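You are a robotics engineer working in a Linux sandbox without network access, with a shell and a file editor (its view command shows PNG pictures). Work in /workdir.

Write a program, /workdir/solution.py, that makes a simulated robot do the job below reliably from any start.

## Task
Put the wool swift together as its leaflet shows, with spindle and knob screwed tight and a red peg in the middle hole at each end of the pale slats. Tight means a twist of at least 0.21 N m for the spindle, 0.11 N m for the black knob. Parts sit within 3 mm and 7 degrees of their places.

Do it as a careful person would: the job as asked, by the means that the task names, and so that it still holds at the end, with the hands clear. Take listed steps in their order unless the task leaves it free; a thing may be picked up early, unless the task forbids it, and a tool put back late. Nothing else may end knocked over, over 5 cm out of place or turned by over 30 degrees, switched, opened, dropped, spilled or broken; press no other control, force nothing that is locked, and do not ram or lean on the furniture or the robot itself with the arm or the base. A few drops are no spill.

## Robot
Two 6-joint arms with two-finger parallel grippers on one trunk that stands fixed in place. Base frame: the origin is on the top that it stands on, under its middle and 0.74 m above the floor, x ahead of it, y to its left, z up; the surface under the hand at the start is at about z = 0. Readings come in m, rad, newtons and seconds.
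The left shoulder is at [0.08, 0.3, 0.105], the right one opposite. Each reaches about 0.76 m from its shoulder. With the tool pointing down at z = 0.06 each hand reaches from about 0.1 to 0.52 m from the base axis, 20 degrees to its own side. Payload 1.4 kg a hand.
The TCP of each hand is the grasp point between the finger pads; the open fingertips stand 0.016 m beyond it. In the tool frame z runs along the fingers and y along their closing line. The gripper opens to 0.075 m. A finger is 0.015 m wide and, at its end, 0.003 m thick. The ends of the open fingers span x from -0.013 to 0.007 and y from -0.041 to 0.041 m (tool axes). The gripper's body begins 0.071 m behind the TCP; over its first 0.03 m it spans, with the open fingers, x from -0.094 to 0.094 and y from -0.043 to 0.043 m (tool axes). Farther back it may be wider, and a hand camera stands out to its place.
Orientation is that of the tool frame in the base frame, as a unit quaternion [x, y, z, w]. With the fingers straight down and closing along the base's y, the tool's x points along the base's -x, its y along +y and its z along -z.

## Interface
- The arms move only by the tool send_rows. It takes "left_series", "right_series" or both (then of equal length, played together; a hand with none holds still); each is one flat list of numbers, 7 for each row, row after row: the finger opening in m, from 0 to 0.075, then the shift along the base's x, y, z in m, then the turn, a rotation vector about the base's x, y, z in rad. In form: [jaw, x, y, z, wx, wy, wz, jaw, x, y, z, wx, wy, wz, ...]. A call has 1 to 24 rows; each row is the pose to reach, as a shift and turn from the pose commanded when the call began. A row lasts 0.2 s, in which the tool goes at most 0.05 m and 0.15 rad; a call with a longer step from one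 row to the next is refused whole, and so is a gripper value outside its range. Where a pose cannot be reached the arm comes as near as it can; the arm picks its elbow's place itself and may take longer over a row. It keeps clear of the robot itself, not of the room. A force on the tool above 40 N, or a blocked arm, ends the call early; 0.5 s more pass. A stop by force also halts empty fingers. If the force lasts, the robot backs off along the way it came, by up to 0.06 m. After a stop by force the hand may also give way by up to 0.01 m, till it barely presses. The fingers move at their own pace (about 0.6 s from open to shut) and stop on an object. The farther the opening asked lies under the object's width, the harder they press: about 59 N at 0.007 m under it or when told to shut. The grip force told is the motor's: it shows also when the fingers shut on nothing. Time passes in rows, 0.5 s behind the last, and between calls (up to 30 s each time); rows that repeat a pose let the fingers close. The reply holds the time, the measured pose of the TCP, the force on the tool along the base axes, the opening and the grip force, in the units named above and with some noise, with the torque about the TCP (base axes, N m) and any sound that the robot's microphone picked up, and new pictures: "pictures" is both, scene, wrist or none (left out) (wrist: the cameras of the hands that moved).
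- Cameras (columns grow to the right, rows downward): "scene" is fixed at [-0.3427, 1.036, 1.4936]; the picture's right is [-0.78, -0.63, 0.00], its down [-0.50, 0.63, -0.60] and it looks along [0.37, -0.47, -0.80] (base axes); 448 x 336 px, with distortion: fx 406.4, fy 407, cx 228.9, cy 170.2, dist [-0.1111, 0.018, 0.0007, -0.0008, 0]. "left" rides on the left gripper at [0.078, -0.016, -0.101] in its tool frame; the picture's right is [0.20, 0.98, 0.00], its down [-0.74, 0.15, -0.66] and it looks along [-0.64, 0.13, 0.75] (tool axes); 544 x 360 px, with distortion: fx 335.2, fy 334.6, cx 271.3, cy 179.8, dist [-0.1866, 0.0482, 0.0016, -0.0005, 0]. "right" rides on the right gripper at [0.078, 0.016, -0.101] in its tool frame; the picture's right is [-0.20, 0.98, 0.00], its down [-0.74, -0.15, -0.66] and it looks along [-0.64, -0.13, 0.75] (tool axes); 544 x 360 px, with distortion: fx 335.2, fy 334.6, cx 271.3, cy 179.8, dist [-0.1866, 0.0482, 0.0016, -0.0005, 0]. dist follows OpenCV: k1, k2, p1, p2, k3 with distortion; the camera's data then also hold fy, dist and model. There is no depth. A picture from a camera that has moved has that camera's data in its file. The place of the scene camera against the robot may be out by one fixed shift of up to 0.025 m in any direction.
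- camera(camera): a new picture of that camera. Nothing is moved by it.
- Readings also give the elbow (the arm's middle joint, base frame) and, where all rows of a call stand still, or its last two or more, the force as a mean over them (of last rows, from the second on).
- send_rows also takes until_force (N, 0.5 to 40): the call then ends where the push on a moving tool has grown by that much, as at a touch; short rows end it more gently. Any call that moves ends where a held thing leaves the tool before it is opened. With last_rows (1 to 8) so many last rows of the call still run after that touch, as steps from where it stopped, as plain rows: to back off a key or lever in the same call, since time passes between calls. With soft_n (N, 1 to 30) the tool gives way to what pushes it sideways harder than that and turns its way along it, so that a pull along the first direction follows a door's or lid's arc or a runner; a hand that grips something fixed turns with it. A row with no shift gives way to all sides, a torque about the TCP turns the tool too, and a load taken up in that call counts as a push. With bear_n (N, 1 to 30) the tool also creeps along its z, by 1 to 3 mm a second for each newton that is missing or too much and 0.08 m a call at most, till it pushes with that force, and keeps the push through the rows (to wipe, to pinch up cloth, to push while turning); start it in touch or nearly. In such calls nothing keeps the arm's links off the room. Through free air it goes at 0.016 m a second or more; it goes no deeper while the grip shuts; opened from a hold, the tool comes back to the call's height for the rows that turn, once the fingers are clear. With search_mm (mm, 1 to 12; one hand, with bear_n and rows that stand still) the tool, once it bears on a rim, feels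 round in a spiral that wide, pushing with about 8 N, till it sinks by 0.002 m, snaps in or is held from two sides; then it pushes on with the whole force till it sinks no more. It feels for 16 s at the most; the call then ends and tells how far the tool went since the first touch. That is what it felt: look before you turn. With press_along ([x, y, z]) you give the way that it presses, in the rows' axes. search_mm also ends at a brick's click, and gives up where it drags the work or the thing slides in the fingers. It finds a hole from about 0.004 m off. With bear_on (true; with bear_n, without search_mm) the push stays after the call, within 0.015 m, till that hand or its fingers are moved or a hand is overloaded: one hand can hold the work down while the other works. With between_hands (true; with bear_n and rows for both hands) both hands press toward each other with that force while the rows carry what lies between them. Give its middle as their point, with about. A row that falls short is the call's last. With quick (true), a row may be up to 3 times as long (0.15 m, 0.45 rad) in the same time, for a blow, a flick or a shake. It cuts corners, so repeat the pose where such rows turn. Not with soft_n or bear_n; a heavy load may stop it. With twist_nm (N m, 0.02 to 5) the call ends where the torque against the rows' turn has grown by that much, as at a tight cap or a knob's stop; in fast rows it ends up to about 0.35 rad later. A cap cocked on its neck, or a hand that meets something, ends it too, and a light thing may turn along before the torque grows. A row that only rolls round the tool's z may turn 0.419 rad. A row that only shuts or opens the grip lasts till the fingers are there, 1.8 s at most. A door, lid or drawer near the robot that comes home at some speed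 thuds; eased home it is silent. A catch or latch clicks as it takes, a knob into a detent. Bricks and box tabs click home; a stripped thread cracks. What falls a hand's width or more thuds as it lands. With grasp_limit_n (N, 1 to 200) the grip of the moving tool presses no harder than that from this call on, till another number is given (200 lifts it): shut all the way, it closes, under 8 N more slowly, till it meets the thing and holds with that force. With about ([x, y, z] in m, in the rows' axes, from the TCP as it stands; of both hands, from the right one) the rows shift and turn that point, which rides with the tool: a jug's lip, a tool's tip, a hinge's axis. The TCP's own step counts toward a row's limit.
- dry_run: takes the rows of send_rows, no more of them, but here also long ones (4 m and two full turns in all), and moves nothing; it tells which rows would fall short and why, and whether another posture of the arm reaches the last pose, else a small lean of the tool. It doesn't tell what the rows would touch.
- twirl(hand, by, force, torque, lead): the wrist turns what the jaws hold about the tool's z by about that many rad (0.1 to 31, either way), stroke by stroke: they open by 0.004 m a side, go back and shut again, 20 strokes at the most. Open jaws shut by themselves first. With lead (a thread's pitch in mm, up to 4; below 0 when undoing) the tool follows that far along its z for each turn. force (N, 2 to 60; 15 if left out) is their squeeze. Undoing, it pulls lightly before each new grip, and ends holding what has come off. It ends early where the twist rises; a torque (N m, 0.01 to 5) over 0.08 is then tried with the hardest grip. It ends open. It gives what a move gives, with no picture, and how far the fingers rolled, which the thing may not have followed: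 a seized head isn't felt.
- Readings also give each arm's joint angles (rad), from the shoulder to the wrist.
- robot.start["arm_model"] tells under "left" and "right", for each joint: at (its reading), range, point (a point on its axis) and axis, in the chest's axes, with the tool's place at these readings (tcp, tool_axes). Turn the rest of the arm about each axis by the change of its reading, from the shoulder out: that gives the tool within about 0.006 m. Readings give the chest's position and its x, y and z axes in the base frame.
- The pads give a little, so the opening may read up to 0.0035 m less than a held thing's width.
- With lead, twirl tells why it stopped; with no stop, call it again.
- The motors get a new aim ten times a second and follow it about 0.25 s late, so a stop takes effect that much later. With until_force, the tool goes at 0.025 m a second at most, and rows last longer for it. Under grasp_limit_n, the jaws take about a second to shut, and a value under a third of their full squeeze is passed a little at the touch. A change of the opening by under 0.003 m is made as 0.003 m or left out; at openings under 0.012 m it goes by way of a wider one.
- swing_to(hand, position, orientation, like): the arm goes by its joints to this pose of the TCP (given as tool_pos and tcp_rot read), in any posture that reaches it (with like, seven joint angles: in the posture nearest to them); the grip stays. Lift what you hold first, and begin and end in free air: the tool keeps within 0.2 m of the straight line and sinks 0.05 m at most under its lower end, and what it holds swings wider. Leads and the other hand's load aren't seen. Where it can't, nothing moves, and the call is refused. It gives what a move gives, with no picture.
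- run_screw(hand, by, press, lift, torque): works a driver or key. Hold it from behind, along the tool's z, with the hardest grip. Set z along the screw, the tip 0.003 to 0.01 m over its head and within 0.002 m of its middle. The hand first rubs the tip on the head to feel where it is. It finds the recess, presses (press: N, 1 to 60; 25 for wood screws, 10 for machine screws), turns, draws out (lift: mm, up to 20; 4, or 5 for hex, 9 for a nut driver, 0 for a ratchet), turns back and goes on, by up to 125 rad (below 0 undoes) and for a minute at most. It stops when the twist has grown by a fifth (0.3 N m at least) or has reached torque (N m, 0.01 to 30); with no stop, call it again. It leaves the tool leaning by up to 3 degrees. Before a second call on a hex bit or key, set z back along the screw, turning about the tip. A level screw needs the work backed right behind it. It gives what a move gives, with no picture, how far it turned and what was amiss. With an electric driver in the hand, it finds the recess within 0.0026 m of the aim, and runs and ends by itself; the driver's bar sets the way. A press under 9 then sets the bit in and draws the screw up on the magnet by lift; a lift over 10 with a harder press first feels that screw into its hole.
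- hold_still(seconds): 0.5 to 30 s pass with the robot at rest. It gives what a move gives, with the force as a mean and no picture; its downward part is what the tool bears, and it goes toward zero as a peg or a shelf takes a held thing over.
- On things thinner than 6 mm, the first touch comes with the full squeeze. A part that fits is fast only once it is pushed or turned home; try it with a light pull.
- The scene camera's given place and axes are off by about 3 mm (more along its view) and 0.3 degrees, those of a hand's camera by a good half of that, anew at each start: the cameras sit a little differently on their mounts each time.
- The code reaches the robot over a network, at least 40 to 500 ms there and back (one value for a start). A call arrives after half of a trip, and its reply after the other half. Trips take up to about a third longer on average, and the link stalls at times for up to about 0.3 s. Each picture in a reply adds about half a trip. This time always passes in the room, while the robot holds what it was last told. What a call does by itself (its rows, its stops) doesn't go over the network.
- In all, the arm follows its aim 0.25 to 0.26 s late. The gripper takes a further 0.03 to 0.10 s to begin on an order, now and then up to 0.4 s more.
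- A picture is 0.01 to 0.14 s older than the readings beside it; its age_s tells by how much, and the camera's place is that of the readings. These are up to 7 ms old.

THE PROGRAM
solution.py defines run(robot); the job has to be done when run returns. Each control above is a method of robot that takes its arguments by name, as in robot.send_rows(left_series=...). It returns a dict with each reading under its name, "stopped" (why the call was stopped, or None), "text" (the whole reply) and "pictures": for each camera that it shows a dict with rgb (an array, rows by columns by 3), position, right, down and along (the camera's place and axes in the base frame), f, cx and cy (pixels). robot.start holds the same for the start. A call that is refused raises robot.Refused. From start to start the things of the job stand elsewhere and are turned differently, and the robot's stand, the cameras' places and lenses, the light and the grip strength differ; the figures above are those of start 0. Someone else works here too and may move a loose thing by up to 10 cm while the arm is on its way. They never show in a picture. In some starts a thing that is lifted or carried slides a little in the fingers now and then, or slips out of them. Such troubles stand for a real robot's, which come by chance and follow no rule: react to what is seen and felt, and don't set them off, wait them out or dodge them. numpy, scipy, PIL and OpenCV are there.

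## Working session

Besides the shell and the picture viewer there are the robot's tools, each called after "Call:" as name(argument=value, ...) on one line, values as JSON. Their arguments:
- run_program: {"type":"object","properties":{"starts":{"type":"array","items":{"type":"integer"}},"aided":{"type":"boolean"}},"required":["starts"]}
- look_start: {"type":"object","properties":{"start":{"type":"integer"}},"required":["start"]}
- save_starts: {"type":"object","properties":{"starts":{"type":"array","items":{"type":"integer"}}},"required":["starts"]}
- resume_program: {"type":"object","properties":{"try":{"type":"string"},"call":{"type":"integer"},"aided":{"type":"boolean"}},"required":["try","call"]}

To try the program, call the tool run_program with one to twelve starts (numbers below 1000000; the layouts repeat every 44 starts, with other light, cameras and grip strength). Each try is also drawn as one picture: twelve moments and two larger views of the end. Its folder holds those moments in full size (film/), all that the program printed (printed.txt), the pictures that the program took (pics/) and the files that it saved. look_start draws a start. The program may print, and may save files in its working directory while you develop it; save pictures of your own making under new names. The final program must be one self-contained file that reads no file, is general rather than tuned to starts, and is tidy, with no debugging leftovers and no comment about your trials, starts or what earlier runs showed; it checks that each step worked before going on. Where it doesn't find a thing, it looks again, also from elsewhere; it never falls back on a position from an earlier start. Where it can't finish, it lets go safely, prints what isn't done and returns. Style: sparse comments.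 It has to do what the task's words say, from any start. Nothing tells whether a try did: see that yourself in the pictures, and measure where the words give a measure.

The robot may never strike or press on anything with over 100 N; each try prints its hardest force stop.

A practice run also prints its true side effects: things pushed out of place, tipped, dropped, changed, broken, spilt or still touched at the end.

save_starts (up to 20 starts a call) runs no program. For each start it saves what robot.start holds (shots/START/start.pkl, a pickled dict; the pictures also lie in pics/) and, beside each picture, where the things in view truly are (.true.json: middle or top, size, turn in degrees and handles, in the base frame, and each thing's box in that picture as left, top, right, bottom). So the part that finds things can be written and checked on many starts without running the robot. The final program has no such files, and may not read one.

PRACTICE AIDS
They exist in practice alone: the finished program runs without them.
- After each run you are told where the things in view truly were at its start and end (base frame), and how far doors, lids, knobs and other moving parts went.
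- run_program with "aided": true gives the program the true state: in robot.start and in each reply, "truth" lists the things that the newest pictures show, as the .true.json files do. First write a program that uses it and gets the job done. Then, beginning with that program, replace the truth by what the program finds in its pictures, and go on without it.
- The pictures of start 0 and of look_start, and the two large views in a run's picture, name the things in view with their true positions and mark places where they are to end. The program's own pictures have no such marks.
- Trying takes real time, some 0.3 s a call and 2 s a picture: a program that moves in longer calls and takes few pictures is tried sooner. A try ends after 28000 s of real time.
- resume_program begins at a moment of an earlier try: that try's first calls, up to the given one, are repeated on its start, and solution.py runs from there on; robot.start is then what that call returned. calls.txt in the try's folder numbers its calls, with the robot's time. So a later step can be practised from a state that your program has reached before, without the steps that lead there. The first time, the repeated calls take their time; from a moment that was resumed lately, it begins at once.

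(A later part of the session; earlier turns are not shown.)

```bash
cd /workdir && cat src/04_vision.py src/06_find.py
```

```text
# ---------------------------------------------------------------- pictures

# Warmth, greenness and lightness against the table's: where each begins, holds and ends.
COLOURS = {
    "table": [(-0.3, -0.15, 0.14, 0.26), (-0.07, -0.04, 0.04, 0.07), (-1.0, -0.75, 8, 9)],
    "pale": [(0.35, 0.55, 1.2, 1.5), (-0.05, -0.01, 0.12, 0.2), (-9, -8, 8, 9)],
    "dark": [(0.25, 0.42, 1.1, 1.3), (-0.2, -0.14, -0.04, -0.01), (-9, -8, 0, 0.3)],
    "red": [(0.5, 0.7, 8, 9), (-9, -8, -0.19, -0.12), (-9, -8, 8, 9)],
    "white": [(0.1, 0.19, 0.48, 0.6), (-0.12, -0.07, 0.05, 0.1), (-0.45, -0.1, 8, 9)],
    "black": [(-0.3, -0.1, 0.35, 0.5), (-0.12, -0.07, 0.05, 0.1), (-9, -8, -0.7, -0.4)],
}


def ramp(x, zero, one):
    return np.clip((x - zero) / (one - zero), 0, 1)


def hidden(solids, P, slack=0.0):
    """Which points lie behind one of the convex solids, all in camera axes."""
    if not len(solids) or not len(P):
        return np.zeros(len(P), bool)
    rate = (solids[..., :3] @ P.T).astype(np.float32)
    t = -solids[..., 3:].astype(np.float32) / np.where(abs(rate) < 1e-9, 1e-9, rate)
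    enter, leave = np.where(rate < 0, t, 0).max(1), np.where(rate < 0, 1, t).min(1)
    return ((np.minimum(leave, 1) - np.maximum(enter, 0)) * norm(P, axis=1) > slack).any(0)


def lookup(image, u, mode=cv2.INTER_LINEAR):
    u = u.astype(np.float32)
    return cv2.remap(image, u[..., 0], u[..., 1], mode, borderMode=cv2.BORDER_REPLICATE)


class View:
    """A picture with its lens, its edges by direction, and its colours as judged against the table."""

    def __init__(self, picture):
        self.rgb = picture["rgb"]
        self.f = np.array([picture["f"], picture.get("fy", picture["f"])])
        self.c = np.array([picture["cx"], picture["cy"]])
        self.k = np.array(picture.get("dist", np.zeros(5)), float)
        self.size = np.array(self.rgb.shape[1::-1])
        axes = np.array([picture["right"], picture["down"], picture["along"]]).T
        self.given = pose(picture["position"], Rotation.from_matrix(axes).as_matrix())

    def pixels(self, P):
        z = np.maximum(P[..., 2], 1e-4)
        x, y, k = P[..., 0] / z, P[..., 1] / z, self.k
        r = np.minimum(x * x + y * y, 3)
        g = 1 + r * (k[0] + r * (k[1] + r * k[4]))
        return np.stack([x * g + 2 * k[2] * x * y + k[3] * (r + 2 * x * x),
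                         y * g + k[2] * (r + 2 * y * y) + 2 * k[3] * x * y], -1) * self.f + self.c

    def rays(self, u):
        K = np.array([(self.f[0], 0, self.c[0]), (0, self.f[1], self.c[1]), (0, 0, 1)])
        flat_rays = cv2.undistortPoints(np.array(u, float).reshape(-1, 1, 2), K, self.k)[:, 0]
        return np.c_[flat_rays, np.ones(len(flat_rays))]

    def shows(self, P, margin=3):
        u = self.pixels(P)
        return (P[..., 2] > 0.03) & ((u > margin) & (u < self.size - 1 - margin)).all(-1)

    def develop(self, camera, solids, usual=None):
        """Works out edges and colours; the table is the bluest on its plane, or what is like its usual tone."""
        L = np.log(cv2.GaussianBlur(self.rgb, (0, 0), 0.8).astype(np.float32) + 8)
        L = L @ np.array([(1, -0.5, 1 / 3), (0, 1, 1 / 3), (-1, -0.5, 1 / 3)], np.float32)
        u = np.mgrid[0:self.size[0]:4, 0:self.size[1]:4].T
        self.open = 1 - hidden(self.hand, self.rays(u)).reshape(u.shape[:2]).astype(np.float32)
        self.open = cv2.erode(self.open, np.ones((3, 3)))
        u = u[1::3, 1::3].reshape(-1, 2)
        rays = self.rays(u)
        P = rays * (camera[2, 3] / np.maximum(-rays @ camera[2, :3], 1e-3))[:, None]
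        spot = apply(camera, P)
        clear = (abs(spot[:, 0] - 0.28) < 0.33) & (abs(spot[:, 1]) < 0.65) & ~hidden(solids, P)
        tones = L[u[:, 1], u[:, 0]][clear if clear.sum() > 30 else slice(None)]
        tones = tones[tones[:, 2] >= np.percentile(tones[:, 2], 15)]
        if usual is None:
            tones = tones[tones[:, 0] <= np.percentile(tones[:, 0], 60)]
        else:
            tones = np.vstack([tones[(abs(tones - usual) < (0.08, 0.04, 0.6)).all(1)]] + [usual] * 25)
        self.table = np.median(tones, 0)
        self.tones = L - self.table
        self.image = self.rgb.astype(np.float32) * (140 / np.exp(self.table[2]))
        self.colours = {}
        smooth = cv2.GaussianBlur(self.image, (0, 0), 1.2)
        gx, gy = cv2.Sobel(smooth, -1, 1, 0) / 8, cv2.Sobel(smooth, -1, 0, 1) / 8
        xx, xy, yy = (cv2.transform(g, np.ones((1, 3))) for g in (gx * gx, gx * gy, gy * gy))
        maps = []
        for a in np.arange(8) * np.pi / 8:
            along = np.maximum(xx * np.cos(a) ** 2 + xy * np.sin(2 * a) + yy * np.sin(a) ** 2, 0)
            excess = np.sqrt(along) - np.sqrt(np.maximum(xx + yy - along, 0))
            maps.append(cv2.GaussianBlur(ramp(excess, 1, 9).astype(np.float32), (0, 0), 1.3))
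        self.directed = (np.array(maps) * 255).astype(np.uint8)

    def colour(self, name):
        if name not in self.colours:
            self.colours[name] = np.prod([ramp(tone, *limits[:2]) * ramp(tone, *limits[:1:-1]) for tone, limits
                                          in zip(cv2.split(self.tones), COLOURS[name])], 0)
        return self.colours[name]

    def nearest_edges(self, u, n, reach):
        """Offset and strength of the clearest edge across each point, along its normal n."""
        s = np.arange(-reach - 1, reach + 1.1, 0.5)
        along = u[:, None] + n[:, None] * s[:, None]
        profile = sum(lookup(self.image, along + n[:, None, ::-1] * (o, -o), cv2.INTER_CUBIC)
                      for o in (-1, 0, 1)) / 3
        g, s = norm(profile[:, 2:] - profile[:, :-2], axis=2), s[2:-2]
        peak = g[:, 1:-1] * ((g[:, 1:-1] >= g[:, :-2]) & (g[:, 1:-1] > g[:, 2:]))
        k = np.argmax(np.minimum(peak, 40 + 0.1 * peak) * np.exp(-0.7 * (s / reach) ** 2), 1)
        i = np.arange(len(u))
        a, b, c = g[i, k], g[i, k + 1], g[i, k + 2]
        return s[k] + np.clip(0.25 * (a - c) / np.minimum(a - 2 * b + c, -1e-6), -0.5, 0.5), peak[i, k]


class Sighting:
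    """How a shape at the pose T, in camera axes, should look in a view."""

    def __init__(self, view, shape, T, solids):
        self.view, self.shape, self.solids = view, shape, solids
        self.place(T)

    def place(self, T):
        E, rim = self.shape.outline(inv(T)[:3, 3])
        keep = np.flatnonzero(self.view.shows(apply(T, E[:, :3])))
        P = apply(T, E[keep, :3])
        keep = keep[~hidden(self.shape.solids @ inv(T), P, 0.001) & ~hidden(self.solids, P, 0.0005)]
        self.share, self.count = len(keep) / max(len(E), 1), len(keep)
        self.E, self.rim = E[keep], rim[keep]
        self.project(T)

    def project(self, T):
        self.T, E = T, self.E
        P = apply(T, E[:, :3])
        self.u = self.view.pixels(P)
        J = np.stack([(self.view.pixels(P + T[:3, i] * 1e-6) - self.u) * 1e6 for i in range(3)], -1)
        self.J = np.concatenate([J, np.cross(E[:, None, :3], J)], -1)
        n = unit(np.einsum("nij,nj->ni", J, E[:, 3:6]))[:, ::-1] * (1, -1)
        outward = np.einsum("ni,nij,nj->n", n, J, E[:, 6:9] + E[:, 9:12])
        self.n = np.where(outward[:, None] < 0, -n, n)

    def search(self, cov, rng):
        """Tries many poses within the covariance and returns the most promising offsets."""
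        pick = np.linspace(0, self.count - 1, min(self.count, 120)).astype(int)
        u, n, J, rim = self.u[pick], self.n[pick], self.J[pick], (self.rim * self.E[:, 13])[pick]
        direction = np.round(np.arctan2(n[:, 1], n[:, 0]) / np.pi * 8).astype(int) % 8
        root, tint = np.linalg.cholesky(cov), self.view.colour(self.shape.colour)
        J = J @ root
        scale = np.sqrt((J ** 2).sum((1, 2)).mean())
        if scale < 1.5:
            return [np.zeros(6)]
        gentle = np.linalg.cholesky(np.linalg.inv(np.eye(6) + np.einsum("nij,nik->jk", J, J) / len(J) / 4))
        z = rng.normal(0, 1.2, (int(np.clip(8 * scale ** 2, 200, 3000)), 6))
        for width in (2, 1.2, 0.7, 0):
            at = u + np.einsum("nij,kj->kni", J, z, optimize=True)
            x, y = np.clip(np.round(at), 0, self.view.size - 1).astype(int).transpose(2, 0, 1)
            contrast = lookup(tint, at - 2 * n) - 0.6 * lookup(tint, at + 3 * n)
            score = self.view.directed[direction, y, x].mean(1) / 255 - 0.006 * (z ** 2).sum(1)
            z = z[np.argsort(-score - 0.4 * contrast @ rim / (rim.sum() + 5))[:30]]
            if width:
                z = np.vstack([z, np.repeat(z, 12, 0) + rng.normal(0, width, (360, 6)) @ gentle.T])
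        return [root @ z[0], np.zeros(6)]

    def fit(self, cov, offset):
        """Draws the shape onto the edges near it; blur and facets may swell its outline."""
        T0, stiffness = self.T, np.diag(np.r_[np.zeros(6), 1 / 0.25 ** 2, 1 / 0.0003 ** 2])
        stiffness[:6, :6] = np.linalg.inv(cov)
        T, swell, self.support = T0 @ twist(offset), np.zeros(2), 0
        for reach in (4, 3, 2, 2):
            self.project(T) if reach != 3 else self.place(T)
            if self.count < 12:
                return self
            d, strength = self.view.nearest_edges(self.u, self.n, reach)
            A = np.einsum("ni,nij->nj", self.n, self.J)
            A = np.c_[A, self.rim, (A[:, :2] * unit(self.E[:, :2])).sum(1) * self.E[:, 14]]
            x, gone = np.r_[np.zeros(6), swell], np.r_[untwist(inv(T0) @ T), 0, 0]
            for cut in (1.5, 1, 0.7, 0.5, 0.5):
                near = np.clip(1 - ((d - A @ x) / (cut * reach)) ** 2, 0, 1) ** 2
                w = ramp(strength, 4, 25) * near
                H = A.T @ (A * w[:, None])
                x = np.linalg.solve(H + stiffness, A.T @ (w * d) - stiffness @ gone)
            T, swell = T @ twist(x[:6]), x[6:]
        self.information = H[:6, :6] - H[:6, 6:] @ np.linalg.solve((H + stiffness)[6:, 6:], H[6:, :6])
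        self.hits, self.errors = ramp(strength, 3, 9) * (abs(d - A @ x) < 0.9), d - A @ x
        self.project(T)
        gone = untwist(inv(T0) @ T)
        self.surprise = gone @ stiffness[:6, :6] @ gone
        rim = self.rim * self.E[:, 13]
        inside = lookup(self.view.colour(self.shape.colour), (self.u - 2 * self.n)[None])[0]
        self.tint = (inside @ rim + 1) / (rim.sum() + 1)
        self.support = np.average(self.hits, weights=1 + self.rim)
        return self


def grade(fit):
    return fit.support + 0.3 * fit.tint - 0.003 * fit.surprise


def match(view, shape, T, cov, solids, rng, start=None):
    """The best fit of a shape within the covariance of the pose T, or None if it is out of sight."""
    sighting = Sighting(view, shape, T, solids)
    if sighting.count < 16:
        return None
    offsets = sighting.search(cov, rng) if start is None else [start]
    fits = [copy.copy(sighting).fit(cov, offset) for offset in offsets]
    fits = [fit for fit in fits if fit.support]
    return max(fits, key=grade, default=None)
# ---------------------------------------------------------------- finding things anew

CELL = 0.004
TABLE = np.stack(np.meshgrid(np.arange(-0.06, 0.76, CELL), np.arange(-0.72, 0.84, CELL), [0], indexing="ij"), -1)[:, :, 0]


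def stencil(points, yaw):
    """Weights that answer to a patch of this outline, seen from above, and to its surroundings."""
    corners = (points @ turn(Z * yaw).T)[:, 1::-1] / CELL
    half = np.ceil(abs(corners).max(0)).astype(int) + 4
    patch = np.zeros(2 * half[::-1] + 1, np.uint8)
    cv2.fillConvexPoly(patch, cv2.convexHull(np.round((corners + half) * 8).astype(np.int32)), 1, shift=3)
    away = cv2.distanceTransform(1 - patch, cv2.DIST_L2, 3)
    border = (away > 1.2) & (away < 4)
    return (patch / patch.sum() - border / border.sum()).astype(np.float32)


def guesses(world, shape, rest, views):
    """Places on the table where the colours suggest this shape, the likeliest first."""
    points = apply(rest, shape.edges[shape.edges[:, 13] > 0, :3])
    points = points[points[:, 2] < 0.05]
    size = np.ptp(points, axis=0)[:2]
    yaws = np.arange(0, np.pi, 0.02 / size.max()) if size.max() > 0.05 else [0]
    stencils = [(yaw, stencil(points, yaw)) for yaw in (np.arange(-2, 3) * 0.04 if shape is LEAFLET else yaws)]
    found = []
    for view in views:
        P = apply(inv(view.T), TABLE + Z * points[:, 2].mean() * (shape is not LEAFLET))
        seen = view.shows(P) & (lookup(view.open, view.pixels(P) / 4) > 0.9)
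        if not seen.any():
            continue
        crop = tuple(slice(i.min(), i.max() + 1) for i in np.nonzero(seen))
        image = ((lookup(view.colour(shape.colour), view.pixels(P[crop])) - 0.4) * seen[crop]).astype(np.float32)
        scores = np.array([cv2.filter2D(image, -1, weights, borderType=cv2.BORDER_CONSTANT) for _, weights in stencils])
        best = scores.max(0)
        i, j = np.nonzero((best == cv2.dilate(best, np.ones((9, 9)))) & (best > 0.28))
        free = ~hidden(world.hiders(view)[len(view.hand):], P[crop][i, j])
        found += [(best[a, b], view, flat(*TABLE[crop][a, b, :2], stencils[scores[:, a, b].argmax()][0]))
                  for a, b in zip(i[free], j[free])]
    return [guess[1:] for guess in sorted(found, key=lambda guess: -guess[0])]


def merit(fit):
    """How much a fit speaks for or against a thing being there."""
    if fit is None:
        return 0
    score = np.sqrt(fit.count) * (fit.support - 0.65 - 0.5 * max(0.8 - fit.tint, 0))
    return score if score > 0 else max(score, -3) * ramp(fit.share, 0.15, 0.6)


def vet(world, shape, options, views, first=None):
    """Fits the likeliest of some poses in one view and hears the others on it: its merit and pose."""
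    def fit(view, T, sd):
        A, relative = adjoint(pose(R=T[:3, :3].T)), inv(view.T) @ T
        B = adjoint(inv(relative))
        cov = A @ np.diag(np.square(sd)) @ A.T + B @ view.doubt @ B.T * (0.2 if view is first else 2)
        return match(view, shape, relative, cov, world.hiders(view), world.rng)

    T, score = options[0], 0
    if first:
        best = max((fit(first, T, (0.006, 0.006, 0.001, 0.01, 0.01, 0.12)) for T in options), key=merit)
        if merit(best) <= 0:
            return 0, None
        T, score = first.T @ best.T, merit(best)
        nearest = min(options, key=lambda option: norm(option - T))
        spot = first.T[:3, 3] + (T - first.T)[:3, 3] * (nearest - first.T)[2, 3] / (T - first.T)[2, 3]
        T = pose(spot, between(T[:3, :3] @ nearest[2, :3], Z) @ T[:3, :3])
    return score + sum(merit(fit(view, T, spread(1.5, 1.5))) for view in views if view is not first), T


def find(world, bodies, views, near=None, reach=9.0):
    """Looks on the table for those of the bodies, all of one outline, whose place is not known."""
    missing = [body for body in bodies if not body.known]
    if not missing:
        return
    shapes, tried, verdicts = list(dict.fromkeys(body.shape for body in missing)), [], []
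    for rest in shapes[0].rests:
        turns = {SPINDLE: 12, PEG: 2}.get(shapes[0], 1)
        for view, T in guesses(world, shapes[0], rest, views):
            close = [good for spot, good in tried if norm(spot - T[:3, 3]) < 0.03]
            if any(close) or len(close) > 1 or len(tried) > 30 or near is not None and norm(T[:2, 3] - near) > reach:
                continue
            options = [T @ flat(0, 0, 2 * np.pi * k / turns) @ rest for k in range(turns)]
            results = [(*vet(world, shape, options, views, view), shape) for shape in shapes]
            verdicts += [result for result in results if result[0] > 0.8]
            tried.append((T[:3, 3], max(result[0] for result in results) > 0.8))
        tried.clear()
    world.verdicts = verdicts
    if near is not None:
        verdicts = [(score - 8 * norm(T[:2, 3] - near), T, shape) for score, T, shape in verdicts]
    for _, T, shape in sorted(verdicts, key=lambda verdict: -verdict[0]):
        body = next((body for body in missing if body.shape is shape and not body.known), None)
        if body and clearance(apply(T, shape.balls[:, :3]), world.boxes()).mean() > 0.008:
            body.reset(None, T, ON_TABLE + (body is world.spindle) * spread(5, 4))
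            world.tidy(body)


def find_fitted(world, body, places, views):
    """Looks for a body in the likeliest of some places, each given as a parent and a pose on it."""
    places = [(parent, local) for parent, local in places if parent.known
              and all(norm((other.T - parent.T @ local)[:3, 3]) > 0.003 for other in world.bodies()
                      if other.shape is body.shape)]
    scores = [vet(world, body.shape, [parent.T @ local], views)[0] for parent, local in places]
    if max(scores, default=0) > 0.8:
        body.reset(*places[np.argmax(scores)], spread(0.6, 2))


def refind(world, body, views):
    """Looks close by for a thing that is gone from its place on the table."""
    last, body.known = body.T, False
    find(world, [body], views, last[:2, 3], 0.16)
    found, body.known = body.known, True
    if not len(body.shape.flanks):
        body.local = min(spins(body.shape, body.T), key=lambda T: norm(T - last))
    return found


def respin(world, body, view):
    """Looks for a slat, with all that rides on it, swung round its middle."""
    start, firm, results = body.local, world.P.copy(), []
    body.loosen(np.r_[np.zeros(5), 0.12] + PUSH * (body.parent is None))
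    for yaw in np.arange(-6, 7) * 0.25:
        body.local = start @ flat(0, 0, yaw)
        score = merit(world.fit(view, body))
        if score > 0.8:
            score += sum(merit(world.fit(view, rider)) for rider in world.bodies() if rider.parent is body)
            results.append((score - abs(yaw), body.local))
    body.local = max(results, key=lambda result: result[0], default=(0, start))[1]
    if not results:
        world.P = firm
    return bool(results)


def survey_clutter(world, views):
    """How high other things stand on the table: the space that no view sees the table through."""
    floor = TABLE[::2, ::2]
    heights = np.zeros(floor.shape[:2])
    i, j = np.indices(heights.shape).reshape(2, -1)
    for z in np.arange(CELL, 0.2, 2 * CELL):
        foreign = np.zeros(len(i))
        for view in views:
            if len(i):
                P = apply(inv(view.T), floor[i, j] + Z * z)
                u = view.pixels(P)[None]
                seen = view.shows(P) & (lookup(view.open, u / 4)[0] > 0.9)
                keep = ~seen | (lookup(view.colour("table"), u)[0] < 0.5)
                i, j, foreign, seen, P = i[keep], j[keep], foreign[keep], seen[keep], P[keep]
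                foreign[seen] += ~hidden(world.hiders(view) - (0, 0, 0, 0.008), P[seen] * 2)
        i, j = i[foreign > 0], j[foreign > 0]
        heights[i, j] = z
    return heights


def find_pegs(world, views):
    """Finds which way round the block lies, and the pegs and spindle that stand in it."""
    ways = [world.block.T @ flat(0, 0, yaw) for yaw in (0, np.pi)]
    world.block.local = max(ways, key=lambda T: sum(vet(world, PEG, [T @ hole], views)[0] for hole in BLOCK_PEGS[2:]))
    for peg, hole in zip(world.pegs, BLOCK_PEGS):
        peg.reset(world.block, hole, spread(0.4, 1))
```

```bash
cd /workdir && cat src/05_world.py
```

```text
# ---------------------------------------------------------------- what is where

class Filter:
    """One Kalman filter over the errors of both arms, their cameras and every part."""

    def __init__(self):
        self.P, self.nodes = np.zeros((0, 0)), []

    def enter(self, node, cov):
        node.filter, node.at = self, slice(len(self.P), len(self.P) + len(cov))
        self.P = block_diag(self.P, cov)
        self.nodes.append(node)

    def relative(self, node, to):
        """The pose of a node in the axes of another or of the base, and how it depends on the errors."""
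        if to is None:
            return node.T, node.gain()
        T = inv(to.T) @ node.T
        return T, node.gain() - adjoint(inv(T)) @ to.gain()

    def covariance(self, node, to):
        G = self.relative(node, to)[1]
        return G @ self.P @ G.T + 1e-12 * np.eye(6)

    def update(self, node, to, found, information):
        """Takes in a fit that has already weighed the prior against its information."""
        G = self.relative(node, to)[1]
        PG, S = self.P @ G.T, self.covariance(node, to)
        for _ in range(2):
            step = PG @ np.linalg.solve(S, untwist(inv(self.relative(node, to)[0]) @ found))
            for other in self.nodes:
                other.shift(step[other.at])
        S = S + np.diag(spread(0.06, 0.04) ** 2)
        self.P = self.P - PG @ np.linalg.solve(np.eye(6) + information @ S, information) @ PG.T
        self.P = (self.P + self.P.T) / 2

    def expect(self, node, to, T, sd):
        """Takes in that a node has the pose T, as far as the deviations sd say."""
        now, information = self.relative(node, to)[0], np.diag(1 / np.square(sd))
        weight = information + np.linalg.inv(self.covariance(node, to))
        self.update(node, to, now @ twist(np.linalg.solve(weight, information @ untwist(inv(now) @ T))),
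                    information)

    def mix(self, rows, G, noise=0.0):
        """Replaces some errors by a mix of the others, plus fresh noise."""
        F = np.eye(len(self.P))
        F[rows] = G
        self.P = F @ self.P @ F.T
        self.P[rows, rows] += noise


class Body:
    """A rigid thing that rests on the table, rides on another thing or is held in a hand."""

    def __init__(self, filter, name, shape=None):
        self.name, self.shape = name, shape
        self.parent, self.local = None, np.eye(4)
        self.known, self.missed, self.seat = False, False, None
        filter.enter(self, np.zeros((6, 6)))

    @property
    def T(self):
        return self.local if self.parent is None else self.parent.T @ self.local

    def gain(self):
        G = np.zeros((6, len(self.filter.P)))
        G[:, self.at] = np.eye(6)
        return G if self.parent is None else G + adjoint(inv(self.local)) @ self.parent.gain()

    def shift(self, step):
        self.local = self.local @ twist(step)

    def attach(self, parent):
        self.local, G = self.filter.relative(self, parent)
        self.parent = parent
        self.filter.mix(self.at, G)

    def noise(self, sd, axes):
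        """A covariance along the axes of a frame, as one along this body's own."""
        A = adjoint(pose(R=self.T[:3, :3].T @ axes[:3, :3]))
        return A @ np.diag(np.square(sd)) @ A.T

    def loosen(self, sd, axes=np.eye(4)):
        self.filter.P[self.at, self.at] += self.noise(sd, axes)

    def reset(self, parent, local, sd):
        self.parent, self.local, self.known, self.missed = parent, local, True, False
        self.filter.mix(self.at, 0, self.noise(sd, np.eye(4) if parent is None else parent.T))

    def root(self):
        return self.parent.root() if isinstance(self.parent, Body) else self


class Arm:
    """An arm whose true posture differs from its readings by errors that the cameras reveal."""

    # The errors: the foot's pose, then for each joint an offset, a scale, give under the
    # hand's weight, backlash, and a wobble that is new after each move.
    WOBBLE = np.array([3.0, 1.4, 0.8, 1.6, 2.2, 5.0]) * MM
    SPREAD = np.r_[1.5, 1.5, 2, 9, 9, 9, 7, 7, 7, 40, 40, 40, np.full(6, 5), 0, 1.5, 1.5, 10, 15, 10,
                   1.5, 0.5, 1.5, 1.5, 2.5, 3, WOBBLE / MM] * MM

    def __init__(self, filter, name, start):
        self.name, self.side = name, SIDES[name]
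        self.errors, self.play = np.zeros(len(self.SPREAD)), np.zeros(6)
        self.errors[[2, 24]] = 0.002, -0.002
        self.q = self.home = self.angles(start)
        # At the start the fingertips are nearly where they are read, whatever the angles' errors.
        tip, tied = forward(self.side, self.q)[:3, 3], np.eye(len(self.SPREAD))
        tied[:3, 3:6] = np.cross(tip - foot(self.side), np.eye(3)).T
        tied[:3, 6:12] = -jacobian(self.side, self.q, tip)[:3]
        filter.enter(self, tied * self.SPREAD ** 2 @ tied.T)
        self.camera, self.table_tone = Body(filter, name + " camera"), None
        self.load, self.hold = None, None

    def angles(self, reply):
        q = np.array(reply[self.name + "_joint angles"])[[0, 1, 3, 4, 5, 6]]
        q = (q - np.pi / 2 * np.array([0, 0, 1, 1, 1, 0])) * (-self.side, 1, 1, 1, self.side, self.side)
        tip = forward(self.side, q)[:3, 3]
        J = jacobian(self.side, q, tip)[:3]
        return q + J.T @ np.linalg.solve(J @ J.T + 0.01 * np.eye(3), reply[self.name + "_tool_pos"] - tip)

    def read(self, reply):
        q = self.angles(reply)
        self.play = np.clip(self.play + (q - self.q) / 0.004, -1, 1)
        kept, rows = np.exp(-abs(q - self.q) / 0.05), slice(self.at.stop - 6, self.at.stop)
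        self.errors[-6:] *= kept
        self.filter.mix(rows, np.eye(len(self.filter.P))[rows] * kept[:, None],
                        np.diag(self.WOBBLE ** 2 * (1 - kept ** 2)))
        self.q, self.gap = q, reply[self.name + "_finger_gap"]
        self.force, self.torque = reply[self.name + "_wrist_force"], reply[self.name + "_wrist_torque"]
        self.shift(0)

    def terms(self, q):
        weight = -12 * jacobian(self.side, q, apply(forward(self.side, q), (-0.04, 0, -0.13)))[2]
        return np.array([np.ones(6), q - self.home, weight, self.play, np.ones(6)])

    def bend(self, q):
        return (self.terms(q) * self.errors[6:].reshape(-1, 6)).sum(0)

    def shift(self, step):
        self.errors = self.errors + step
        self.stand = pose(foot(self.side)) @ twist(self.errors[:6]) @ pose(-foot(self.side))
        self.posture = self.q + self.bend(self.q)
        self.T, self.sensitivity = self.stand @ forward(self.side, self.posture), None

    def solve(self, T):
        return inverse(self.side, inv(self.stand) @ T)

    def leeway(self, q):
        return leeway(q - self.posture + self.q)

    def limbs(self):
        F = self.stand @ frames(self.side, self.posture)
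        return [(UPPER_ARM, F[2]), (FOREARM, F[3]), (HAND, F[6])]

    def solids(self):
        """What the arm hides from the other arm's camera."""
        (_, elbow), (_, wrist), _ = self.limbs()
        return np.vstack([UPPER_ARM.solids @ inv(elbow), FOREARM.solids @ inv(wrist),
                          np.vstack([HAND.solids[:2], hand_solids(self.gap)]) @ inv(self.T)])

    def gain(self):
        if self.sensitivity is None:
            T = forward(self.side, self.posture)
            J = adjoint(pose(R=T[:3, :3].T)) @ jacobian(self.side, self.posture, T[:3, 3])
            self.sensitivity = np.hstack([adjoint(inv(T) @ pose(foot(self.side)))]
                                         + [J * term for term in self.terms(self.q)])
        G = np.zeros((6, len(self.filter.P)))
        G[:, self.at] = self.sensitivity
        return G


FREE = 10.0
PUSH = np.array([0.005, 0.005, 0.0003, 0.003, 0.003, 0.04])
SLIDE = np.array([0.003, 0.0005, 0.003, 0.02, 0.08, 0.02])
ON_TABLE = np.array([0.02, 0.02, 0.0001, 0.001, 0.001, 0.1])


class World(Filter):
    """The arms and the things on the table, kept up to date from the hand cameras."""

    def __init__(self, start):
        super().__init__()
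        self.rng = np.random.default_rng(0)
        self.arms = [Arm(self, name, start) for name in SIDES]
        self.base, self.cross = Body(self, "base slat", BASE), Body(self, "cross slat", CROSS)
        self.lower, self.upper = Body(self, "lower pale slat", LOWER), Body(self, "upper pale slat", UPPER)
        self.spindle, self.knob = Body(self, "spindle", SPINDLE), Body(self, "knob", KNOB)
        self.discs = [Body(self, "disc", DISC) for _ in range(2)]
        self.pegs = [Body(self, "peg", PEG) for _ in range(4)]
        self.block, self.leaflet = Body(self, "block", BLOCK), Body(self, "leaflet", LEAFLET)
        self.heights, self.clutter = None, None
        self.trace = []
        self.read(start)
        for arm in self.arms:
            mount = inv(forward(arm.side, arm.q)) @ View(start["pictures"][arm.name]).given
            arm.camera.reset(arm, mount, np.zeros(6))
            arm.camera.loosen(np.r_[1.1 * MM, 1.1 * MM, 2.2 * MM, np.ones(3) * 0.2 * DEG], arm.camera.T)

    def read(self, reply):
        self.reply = reply
        for arm in self.arms:
            arm.read(reply)

    def other(self, arm):
        return self.arms[arm is self.arms[0]]

    def bodies(self):
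        return [node for node in self.nodes
                if isinstance(node, Body) and node.shape and node.known and node.root().known]

    def boxes(self, but=()):
        return [box for body in self.bodies() if body not in but for box in body.shape.placed(body.T)]

    def tidy(self, body=None):
        """Takes a body that has turned up out of the clutter, and works out the distances to the rest."""
        if self.heights is not None:
            if body:
                self.heights[clearance(TABLE[::2, ::2], body.shape.placed(body.T)) < 0.025] = 0
            full = self.heights[..., None] >= np.arange(CELL / 2, 0.28, 2 * CELL)
            self.clutter = ndimage.distance_transform_edt(~full, 2 * CELL) - CELL

    def hiders(self, view, but=None):
        """The solids that may hide something in a view, in its camera's axes."""
        return np.vstack([view.hand] + [body.shape.solids @ inv(body.T) @ view.T
                                        for body in self.bodies() if body is not but])

    def develop(self, arm, picture):
        view = View(picture)
        view.arm, view.reply = arm, self.reply
        self.situate(view)
        view.develop(view.T, self.hiders(view), arm.table_tone)
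        return view

    def situate(self, view):
        """Gives a view the present estimate of its camera's pose."""
        camera = view.arm.camera
        view.T, view.doubt = camera.T, self.covariance(camera, None)
        view.hand = np.vstack([hand_solids(view.arm.gap) @ camera.local, self.other(view.arm).solids() @ view.T])

    def gauge(self, view):
        """Places the camera on the hand by the outline of its empty fingers."""
        arm, camera = view.arm, view.arm.camera
        fit = match(view, fingers(arm.gap), inv(camera.local), self.covariance(arm, camera),
                    view.hand[:0], self.rng)
        if fit and fit.support > 0.7:
            self.update(arm, camera, fit.T, fit.information)
            self.situate(view)
        return fit

    def jostle(self):
        """Allows for the swift having been pushed, and for its parts having shifted in their play."""
        self.base.loosen(PUSH / 3)
        for body in self.bodies():
            if body.seat:
                local = body.seat.local
                spin = heading(body.local) - heading(local) if body is self.lower else 0
                body.reset(body.parent, local @ flat(0, 0, spin), body.seat.play)

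    def fit(self, view, body, offset=None):
        """Fits a body within its doubt; an edge in front of its own colour need not show."""
        fit = match(view, body.shape, inv(view.T) @ body.T, self.covariance(body, view.arm.camera),
                    self.hiders(view, body), self.rng, offset)
        alike = [other.shape.solids @ inv(other.T) @ view.T for other in self.bodies()
                 if other is not body and other.shape.colour == body.shape.colour]
        if fit and alike:
            backed = hidden(np.vstack(alike), 1.3 * apply(fit.T, fit.E[:, :3]))
            fit.support = np.average(fit.hits, weights=(1 + fit.rim) * np.maximum(fit.hits, 1 - 0.7 * backed))
        return fit

    def spot(self, view, body):
        """Fits a body where it is believed to be, or nearby if it has been pushed or has slid in the fingers."""
        def loosen(share):
            self.P, link = firm.copy(), body
            while link is not root:
                link.loosen(link.seat.play * share if link.seat else spread(0.5, 1) * share)
                link = link.parent
            root.loosen(*((SLIDE * share, root.parent.T) if root.parent else (PUSH * share,)))

        fit, root, firm = self.fit(view, body), body.root(), self.P
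        if fit and fit.count > 40 and (fit.support < 0.8 or fit.surprise > 30) and body is not self.leaflet:
            loosen(1)
            again = self.fit(view, body)
            if again and again.support > 0.75 and again.tint > 0.5 and grade(again) > grade(fit) + 0.1:
                loosen(min(np.sqrt(again.surprise), 1))
                again = self.fit(view, body, untwist(inv(body.T) @ view.T @ again.T))
                if again:
                    again.moved = True
                    return again
            self.P = firm
        return fit

    def observe(self, view, but=()):
        """Fits all known things that the view should show, the plainest first; returns the good fits."""
        camera, waiting, seen = view.arm.camera, [], {}
        view.fits = {}
        self.situate(view)
        for body in self.bodies():
            T = inv(view.T) @ body.T
            if body not in but and view.shows(apply(T, body.shape.balls[:, :3]), -20).any():
                waiting.append((Sighting(view, body.shape, T, view.hand).count, body))
        view.missed = []
        for _, body in sorted(waiting, key=lambda entry: -entry[0]):
            fit = view.fits[body] = self.spot(view, body)
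            if fit and fit.support > 0.55 and (fit.tint > 0.4 or fit.support > 0.8) and fit.surprise < 50:
                self.update(body, camera, fit.T, fit.information)
                view.T, seen[body], body.missed = camera.T, fit, False
            elif fit and fit.count > 40 and fit.share > 0.2 and fit.support < 0.5:
                view.missed.append(body)
                body.missed = True
        self.situate(view)
        return seen
```

```bash
cd /workdir && cat src/07_plan.py src/07z_site.py
```

```text
# ---------------------------------------------------------------- planning

# Rows of balls across a finger: z, radius, the x of the rearmost, how many.
FINGER = [(14.4, 1.5, -3, 3), (8, 2, -9, 3), (0, 2.7, -16, 4), (-10, 3.8, -25, 5), (-22, 6.5, -32, 5),
          (-36, 9.5, -40, 4), (-54, 12.5, -50, 4)]
REACH = np.array([0.4, 0.4, 0.35, 0.25, 0.2, 0.17])


@functools.lru_cache
def hand_balls(side, gap):
    balls = [(x, s * (gap / MM / 2 + r), z, r + max(-z, 0) / 20) for s in (-1, 1)
             for z, r, back, n in FINGER for x in np.linspace(back, 6.5 - r, n)]
    balls += [(x, y, -85, 22) for x in (-77, -54, -31, -9) for y in (-30, 0, 30)]
    balls += [(-44, 0, -120, 40), (-44, 0, -165, 42), (78, -16 * side, -101, 23), (60, -12 * side, -118, 26),
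              (25, -6 * side, -120, 26)]
    return np.array(balls) * MM


class Space:
    """The obstacles for one arm."""

    def __init__(self, world, arm, but=(), extra=()):
        self.arm, self.clutter = arm, world.clutter
        self.boxes = world.boxes(but) + STAND.placed(np.eye(4)) + list(extra)
        self.neighbour = [box for shape, T in world.other(arm).limbs() for box in shape.placed(T)]
        self.wall = world.leaflet.T[0, 3] + 0.195 if world.leaflet.known else 0.64

    def distance(self, P, boxes, radii=0.0, limit=0.07):
        d = self.wall - P[..., 0]
        if self.clutter is not None:
            cell = np.moveaxis((P - TABLE[0, 0] - Z * CELL) / (2 * CELL), -1, 0)
            d = np.minimum(d, ndimage.map_coordinates(self.clutter, cell, order=1, mode="nearest"))
        return np.minimum(d - radii, clearance(P, boxes, radii, limit))

    def room(self, q, balls, others=True, floor=0.0, limit=0.035):
        """The least distance to an obstacle in each posture, for the arm and the balls at its tool."""
        F = self.arm.stand @ frames(self.arm.side, q)

        def at(i, points):
            return points @ F[:, i, :3, :3].transpose(0, 2, 1) + F[:, i, None, :3, 3]

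        hand = at(6, balls[:, :3])
        links = np.hstack([at(2, np.outer([0, -0.06, -0.12], Z)), at(3, np.outer(np.arange(5) * -0.05, X))])
        P, radii = np.hstack([hand, links]), np.r_[balls[:, 3], np.full(8, 0.048)]
        d = np.minimum(self.distance(P, self.boxes + self.neighbour * others, radii, limit), P[..., 2] - floor - radii)
        own = clearance((hand - F[:, 2, None, :3, 3]) @ F[:, 2, :3, :3], UPPER_ARM.placed(np.eye(4)), balls[:, 3], limit)
        return np.minimum(d.min(1), own.min(1))

    def route(self, goal, balls, rng):
        """Postures that lead to the goal in straight joint moves, as wide of things as its ends allow."""
        ends = np.array([self.arm.posture, goal])
        tight = self.room(ends, balls) - 0.002

        def free(q):
            away = norm((q[:, None] - ends) * REACH, axis=2)
            return self.room(q, balls) >= np.minimum((tight + 0.25 * np.maximum(away - 0.01, 0)).min(1), margin)

        def joined(a, b):
            q = np.linspace(a, b, 3 + int(norm((a - b) * REACH) / 0.008))
            return free(q[2::5]).all() and free(q).all()

        def length(*path):
            return norm(np.diff(path, axis=0) * REACH, axis=1).sum()

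        for margin, scatter in ((0.022, 0.15), (0.014, 0.3), (0.006, 0.5)):
            if joined(*ends):
                return list(ends)
            n = 400
            via = ends[0] + np.clip(rng.uniform(-0.4, 1.4, (n, 1)), 0, 1) * (ends[1] - ends[0])
            via += rng.normal(0, scatter, (n, 6)) * rng.uniform(0, 1, (n, 1))
            via += rng.uniform(0, 1, (n, 1)) * rng.uniform((0, -0.7, -0.4, 0, 0, 0), (0, 0, 0.2, 0.5, 0, 0), (n, 6))
            via = via[self.arm.leeway(via) > 0.06]
            firsts, lasts = [], []
            for q in sorted(via[free(via)], key=lambda q: length(ends[0], q, ends[1]))[::2][:70]:
                firsts += [q] * bool(joined(ends[0], q))
                lasts += [q] * bool(joined(q, ends[1]))
                if firsts and lasts and firsts[-1] is lasts[-1]:
                    return [ends[0], q, ends[1]]
            paths = sorted(([ends[0], a, b, ends[1]] for a in firsts for b in lasts), key=lambda path: length(*path))
            for path in paths[:60]:
                if joined(path[1], path[2]):
                    return path
        raise Blocked("there is no free way for the %s arm" % self.arm.name)


def vantages(world, arm, point, distance, but=()):
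    """Postures from which the hand camera has a free view of a point, each with its cost and line of sight."""
    grid = np.array(list(itertools.product(np.arange(24) * np.pi / 12, (0.2, 0.45, 0.7, 0.9, 1.1),
                                           distance * np.array([1, 1.15, 1.3, 1.5, 1.8]))))
    tools = np.array([pose(R=downward(yaw, lean - 0.45)) for yaw, lean, _ in grid])
    sights = tools[:, :3, :3] @ arm.camera.local[:3, :3] @ unit(np.array([0, -0.25, 1]))
    eyes = point - sights * grid[:, 2:]
    tools[:, :3, 3] = eyes - tools[:, :3, :3] @ arm.camera.local[:3, 3]
    q = arm.solve(tools)
    ok = np.flatnonzero(arm.leeway(q) > 0.1)
    ok = ok[Space(world, arm, [arm.load]).room(q[ok], hand_balls(arm.side, 0.075)) > 0.03] if len(ok) else ok
    solids = np.vstack([world.other(arm).solids()] + [body.shape.solids @ inv(body.T)
                                                      for body in world.bodies() if body not in but])
    around = point + np.vstack([AROUND[::2] * 0.012, (0, 0, 0), Z * 0.015])
    costs = [grid[i, 2] / distance + 3 * hidden(solids @ pose(eyes[i]), around - eyes[i], 0.002).mean()
             + 0.3 * abs(grid[i, 1] - 0.8) + 0.3 * norm((q[i] - arm.posture) * REACH) for i in ok]
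    return [(costs[k], q[ok[k]], sights[ok[k]]) for k in np.argsort(costs)]


Grasp = namedtuple("Grasp", "tool width cost")
Hold = namedtuple("Hold", "cost arm grasp pick place gap parting")


@functools.cache
def grasps(shape):
    """Tool poses in a part's axes, with the width between the fingers and a cost."""
    def at(x, z, pitch, depth, width, cost, yaw=0.0):
        return Grasp(pose((x * MM, 0, z * MM), downward(yaw, pitch)) @ pose(-Z * depth * MM), width * MM, cost)

    if shape is DISC:
        return [at(0, z, pitch, 12, 40, 2 * abs(pitch - 0.1)) for pitch, z in
                ((0, 5.8), (0.2, 6.3), (0.4, 6.8), (0.6, 7), (0.8, 7), (-0.25, 6.8))]
    if shape is KNOB:
        return [at(0, 19, pitch, 8, 32, 2 * abs(pitch)) for pitch in (0, 0.2, 0.4, 0.6, 0.8, -0.3, -0.8, 1.57, -1.57)]
    if shape is SPINDLE:
        return [at(0, z, pitch, depth, width, cost + 0.5 * abs(pitch - 0.3))
                for z, depth, width, cost in ((28, 6, 32, 0), (58, 7, 10, 1))
                for pitch in np.r_[-3, -2.5, -2, -1.57, -1.2, -1, -0.85, -0.7, -0.5, 0, 0.3, 0.5, 0.7, 0.85, 1, 1.2, 1.57, 2]]
    if shape is PEG:
        return [at(0, z, pitch, depth, 16, abs(z - 60) / 40 + abs(pitch - 0.8) + depth / 10)
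                for z, depth in ((50, 0), (65, 0), (80, 0), (60, 11))
                for pitch in (0, 0.3, 0.55, 0.8, 1.0, 1.25, 1.57, -0.8, -1.57)]
    return [at(x, 9, pitch, 9.5 + 5 * abs(pitch), 34, cost + 1.5 * abs(pitch - 0.1))
            for x, cost in ((33, 0), (55, 0.6), (80, 2), (0, 0.5), (-45, 1.5))
            for pitch in (0, 0.2, 0.4, 0.6, -0.25)]


def spins(shape, T):
    """The poses that a part cannot be told from T in; a lying one keeps a level y among them."""
    if not len(shape.flanks):
        return np.array([T, T @ flat(0, 0, np.pi)])
    return np.array([T @ flat(0, 0, np.arctan2(T[2, 1], T[2, 0]) + a) for a in np.arange(24) * np.pi / 12])


BACK, LIFT, HOVER = 0.045, 0.03, 0.015


def rate(space, body, T, lift):
    """For each grasp of a part at the pose T: the cost, tool pose and jaw opening of the best way to take it."""
    arm, options = space.arm, grasps(body.shape)
    tools = spins(body.shape, T)[None] @ np.array([grasp.tool for grasp in options])[:, None]
    q = arm.solve(np.array([tools, tools @ pose(-Z * BACK / 2), tools @ pose(-Z * BACK),
                            raised(tools, lift / 2), raised(tools, lift)]))
    leeways = arm.leeway(q).min(0)
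    strain = 3 * ramp(leeways, 0.3, 0.05) + 0.15 * q[0, ..., 5] ** 2 + 0.8 * q[0, ..., 4] ** 2
    strain += 12 * np.maximum(norm(tools[..., :2, 3] - foot(arm.side)[:2], axis=-1) - 0.45, 0)
    strain[leeways < 0.05] = np.inf
    costs, gaps, each = np.full(leeways.shape, np.inf), np.zeros(leeways.shape), np.arange(len(options))
    ranks, widths = strain.argsort(1).argsort(1), np.array([grasp.width for grasp in options])
    near = copy.copy(space)
    near.boxes = space.boxes + body.shape.placed(T)
    for (first, last), width, (spare, cost) in itertools.product(((0, 1), (1, 5), (5, 24)), set(widths),
                                                                 ((0.02, 0), (0.011, 0.8))):
        i, j = np.nonzero((ranks >= first) & (ranks < last) & (widths == width)[:, None]
                          & (costs.min(1)[:, None] > strain + cost + 0.5))
        if len(i):
            balls = hand_balls(arm.side, width + spare)
            room = np.vstack([near.room(q[:3, i, j].reshape(-1, 6), balls, False, -0.004, 0.006).reshape(3, -1),
                              space.room(q[3:, i, j].reshape(-1, 6), balls, False, -0.004, 0.006).reshape(2, -1)]).min(0)
            low = (balls[:, :3] @ tools[i, j, 2, :3].T + tools[i, j, 2, 3] - balls[:, 3:]).min(0)
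            total = np.where((room > 0.0012) & (low > 0.0008), strain[i, j] + cost + 4 * ramp(room, 0.005, 0), np.inf)
            gaps[i, j] = np.where(total < costs[i, j], width + spare, gaps[i, j])
            costs[i, j] = np.minimum(total, costs[i, j])
    best = costs.argmin(1)
    return costs[each, best], tools[each, best], gaps[each, best]


def ratings(world, body, T, lift=LIFT, gone=(), ghost=()):
    """Both arms' ratings of a part's grasps at T, with some bodies gone and some boxes added."""
    return [rate(Space(world, arm, [body, *gone], ghost), body, T, lift) for arm in world.arms]


def holds(world, body, picks, places):
    """The ways for either arm to take a part from one rated pose to another, the best first."""
    found = [Hold(pick[0][i] + place[0][i] + grasp.cost, arm, grasp, pick[1][i], place[1][i], pick[2][i], place[2][i])
             for arm, pick, place in zip(world.arms, picks, places) for i, grasp in enumerate(grasps(body.shape))]
    return sorted((hold for hold in found if np.isfinite(hold.cost)), key=lambda hold: hold.cost)


def cheapest(found):
    return found[0].cost if found else np.inf


def stroke(space, grip):
    """The widest clockwise sweep of headings, up to half a turn, in which a hand can grip a point from above."""
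    arm = space.arm
    yaws = np.arctan2(*(grip - foot(arm.side))[1::-1]) + np.linspace(1.85, -1.85, 38)
    tools = np.array([pose(grip, downward(yaw)) for yaw in yaws])
    q = arm.solve(tools)
    ok = (arm.leeway(q) > 0.09) & (arm.leeway(arm.solve(raised(tools, 0.006))) > 0.06)
    if ok.any():
        ok[ok] = space.room(q[ok], hand_balls(arm.side, 0.056), False) > 0.003
    runs = [yaws[part] for part, in ndimage.find_objects(ndimage.label(ok)[0])]
    run = max(runs, key=len, default=yaws[:1])
    spare = max(len(run) - 32, 0) // 2
    return run[spare], run[spare:spare + 32][-1]
# ---------------------------------------------------------------- where the swift is built

# A part's place on its anchor; the height above it where the two meet; how closely to aim there,
# in mm and degrees of heading; and its play once it is in.
Seat = namedtuple("Seat", "anchor local depth aim play")
# The height above its seat where a screwed part first rests, where to grip it, and the torque to read.
Thread = namedtuple("Thread", "length grip torque")
THREADS = {SPINDLE: Thread(0.005, 0.041, 0.48), KNOB: Thread(0.009, 0.027, 0.3)}
LEAD = 0.00125 / (2 * np.pi)
BEARING = 15
RELAY = 5
TRIES = 8


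def leaflet_order(world):
    """The parts that go onto the base slat, each with its seat."""
    def seat(anchor, x, z, yaw, depth, aim, play):
        return Seat(anchor, flat(x * MM, 0, yaw * DEG, z * MM), depth * MM, aim,
                    np.r_[0.35 * MM, 0.35 * MM, 0.25 * MM, np.array(play) * DEG])

    holes = [seat(slat, x, 2, 0, 16, (0.6, 8), (1, 1, 0)) for slat in (world.lower, world.upper) for x in (122, -122)]
    return {world.cross: seat(world.base, 0, 0, 90, 9, (0.4, 0.6), (0.1, 0.1, 0.9)),
            world.spindle: seat(world.base, 0, 3, 0, 15, (0.6, 8), (0.3, 0.3, 0)),
            world.discs[0]: seat(world.spindle, 0, 41, 0, 47, (0.7, 8), (0.3, 0.3, 0)),
            world.lower: seat(world.spindle, 0, 50, 45, 38, (0.7, 2), (0.7, 0.7, 4)),
            world.upper: seat(world.lower, 0, 0, 90, 29, (0.7, 1), (0.4, 0.4, 0.9)),
            world.discs[1]: seat(world.spindle, 0, 68, 0, 20, (0.7, 8), (0.7, 0.7, 0)),
            world.knob: seat(world.spindle, 0, 78, 0, 10, (0.6, 8), (0.3, 0.3, 0)),
            **dict(zip(world.pegs, holes))}


def laid_out(world, site):
    """The poses of all parts of a swift whose base slat lies at the site."""
    poses = {world.base: site}
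    for body, seat in leaflet_order(world).items():
        poses[body] = poses[seat.anchor] @ seat.local
    return poses


def distance_map(space, boxes, z):
    """A function from places to how far the nearest obstacle is at some height."""
    distances = space.distance(TABLE[::2, ::2] + Z * z, boxes)
    return lambda P: ndimage.map_coordinates(distances, np.moveaxis((P - TABLE[0, 0])[..., :2] / (2 * CELL), -1, 0),
                                             order=1, mode="nearest")


def spokes(sites, yaw, length):
    """Points along a slat, for many sites given as x, y and heading."""
    along = np.c_[np.cos(sites[:, 2] + yaw), np.sin(sites[:, 2] + yaw), np.zeros(len(sites))]
    return (sites * (1, 1, 0))[:, None] + np.linspace(-1, 1, 17)[:, None] * (length / 2 - 0.01) * along[:, None]


def in_the_way(world, sites, margin=0.042):
    """For each small part on the table, whether it lies too near a swift at each of the sites."""
    dark = np.hstack([spokes(sites, yaw, 0.28) for yaw in (0, np.pi / 2)])
    both = np.hstack([dark] + [spokes(sites, yaw * np.pi / 4, 0.34) for yaw in (1, 3)])
    small = {world.spindle: dark, world.discs[0]: dark, world.discs[1]: both, world.knob: both}
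    return {body: clearance(points * (1, 1, 0) + Z * 0.008, body.shape.placed(body.T), 0, 0.05).min(1) < margin
            for body, points in small.items() if body.known and body.parent is None}


def rough_costs(world, sites):
    """A first rating of many sites, by the room round them and their distance from the arms."""
    crowded = in_the_way(world, sites)
    costs = RELAY * sum(crowded.values(), np.zeros(len(sites)))
    for gone, z, yaws, length in (([], 0.009, [0], 0.28), ([world.cross], 0.009, [2], 0.28),
                                  ([world.cross, world.lower, world.upper], 0.062, [1, 3], 0.34)):
        space = Space(world, world.arms[0], [world.base, *crowded, *gone])
        distance = distance_map(space, space.boxes, z)
        room = np.min([distance(spokes(sites, yaw * np.pi / 4, length)).min(1) for yaw in yaws], 0) - 0.02
        costs += np.where(room < 0.006, np.inf, 4 * ramp(room, 0.035, 0.006) ** 2)
    near, far = np.sort([norm(sites[:, :2] - foot(side)[:2], axis=1) for side in SIDES.values()], 0)
    return costs + 40 * np.maximum(abs(near - 0.265) - 0.04, 0) + 10 * np.maximum(far - 0.38, 0)


def appraise(world, site, limit):
    """What it costs to build the swift at a site, step by step; it gives up beyond the limit."""
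    poses, order, gone, ghost, total = laid_out(world, site), leaflet_order(world), [], [], 0
    for body, T in poses.items():
        if body in order or norm(T - body.T) > 0.001:
            places = ratings(world, body, T, HOVER + (order[body].depth if body in order else LIFT), gone, ghost)
            cost = 2 * RELAY + min(rating[0].min() for rating in places)
            if body is world.pegs[0]:
                peg_picks = [ratings(world, peg, peg.T, LIFT, gone, ghost) for peg in world.pegs if peg.known]
            if body.shape is PEG:
                cost = min([cost] + [cheapest(holds(world, body, picks, places)) for picks in peg_picks])
            elif body.known:
                cost = min(cost, cheapest(holds(world, body, ratings(world, body, body.T, LIFT, gone, ghost), places)))
            total += min(cost, 50)
        ghost, gone = ghost + body.shape.placed(T), gone + [body] * (body.shape is not PEG)
        if body.shape in THREADS:
            thread = THREADS[body.shape]
            sweeps = [stroke(Space(world, arm, gone, ghost), T[:3, 3] + Z * (thread.grip + thread.length))
                      for arm in world.arms]
            total += 12 / (max(first - last for first, last in sweeps) + 0.2) - 3.6
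        if total > limit:
            break
    return total


def choose_site(world):
    """The best place for the base slat; the discs are put in the order that suits it."""
    grid = itertools.product(np.arange(0.16, 0.42, 0.0125), np.arange(-0.4, 0.5, 0.0125), np.arange(24) * np.pi / 24)
    sites = np.vstack([(*world.base.T[:2, 3], heading(world.base.T)), list(grid)])
    costs = []
    for _ in world.discs:
        costs.append(rough_costs(world, sites))
        world.discs.reverse()
    discs, swapped, costs = world.discs, np.argmin(costs, 0), np.min(costs, 0)
    best, left = (np.inf, world.base.T, discs), costs.copy()
    for _ in range(24):
        i = np.argmin(left)
        if left[i] + 8 >= best[0]:
            break
        world.discs = discs[::-1] if swapped[i] else discs
        cost = costs[i] + appraise(world, flat(*sites[i]), best[0] - costs[i])
        world.trace.append((sites[i], costs[i], cost))
        best = min(best, (cost, flat(*sites[i]), world.discs), key=lambda entry: entry[0])
        apart = norm(sites[:, :2] - sites[i, :2], axis=1) / 0.05 + abs(wrap(sites[:, 2] - sites[i, 2], np.pi)) / 0.6
        left += 6 * ramp(apart, 1.5, 0.5)
    world.discs = best[2]
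    return best[1]


def stopover(world, body, site, holder=None):
    """A free place on the table from which a part can go on to its seat: the cost, and the way there."""
    poses, order = laid_out(world, site), leaflet_order(world)
    parts = [part for part in poses if part.shape is not PEG or part is body]
    earlier = [part for part in parts[:parts.index(body)] if not part.seat]
    ghost = [box for part in earlier for box in part.shape.placed(poses[part])]
    if holder:
        usable = np.array([np.allclose(grasp.tool, holder.hold.grasp.tool) for grasp in grasps(body.shape)])
        picks = [(np.where(usable & (arm is holder), 0, np.inf), usable, usable) for arm in world.arms]
    else:
        picks = ratings(world, body, body.T, clearing(body, order.get(body)))
    places = ratings(world, body, poses[body], HOVER + (order[body].depth if body in order else LIFT), earlier, ghost)
    space = Space(world, world.arms[0], [body], [box for part in parts for box in part.shape.placed(poses[part])])
    maps, options = [distance_map(space, space.boxes, z) for z in (0.008, 0.06)], []
    for rest in body.shape.rests:
        upright = len(body.shape.flanks) and abs(rest[2, 2]) > 0.9
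        spots = np.array(list(itertools.product(np.arange(0.1, 0.5, 0.02), np.arange(-0.56, 0.6, 0.02),
                                                np.arange(1 if upright else 12) * np.pi / 6)))
        balls = body.shape.balls[::max(len(body.shape.balls) // 10, 1)]
        P = np.array([apply(flat(*spot) @ rest, balls[:, :3]) for spot in spots])
        room = (np.min([distance(P) for distance in maps], 0) - balls[:, 3]).min(1)
        costs = np.where(room < 0.014, np.inf, 3 * ramp(room, 0.045, 0.014))
        for rating in (picks, places):
            costs += np.min([min(cost.min(), 9) + 25 * np.maximum(
                abs(norm(spots[:, :2] - foot(arm.side)[:2], axis=1) - 0.31) - 0.09, 0)
                for arm, (cost, _, _) in zip(world.arms, rating)], 0)
        for i in np.argsort(costs + world.rng.uniform(0, 1.5, len(spots)))[:15 if upright else 60]:
            if np.isfinite(costs[i]):
                T = flat(*spots[i]) @ rest
                onward = cheapest(holds(world, body, ratings(world, body, T, LIFT, earlier, ghost), places))
                onward = min(onward, 30 + 10 * (1 - rest[2, 2])) + costs[i] / 2
                options += [(hold.cost + onward, hold) for hold in holds(world, body, picks, ratings(world, body, T))[:1]]
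    return min(options, key=lambda option: option[0], default=(np.inf, None))


def clearing(body, seat):
    """How far a part has to be lifted to come free."""
    if seat is None or body.parent is not seat.anchor:
        return LIFT
    return seat.depth + HOVER - (body.local - seat.local)[2, 3]
```

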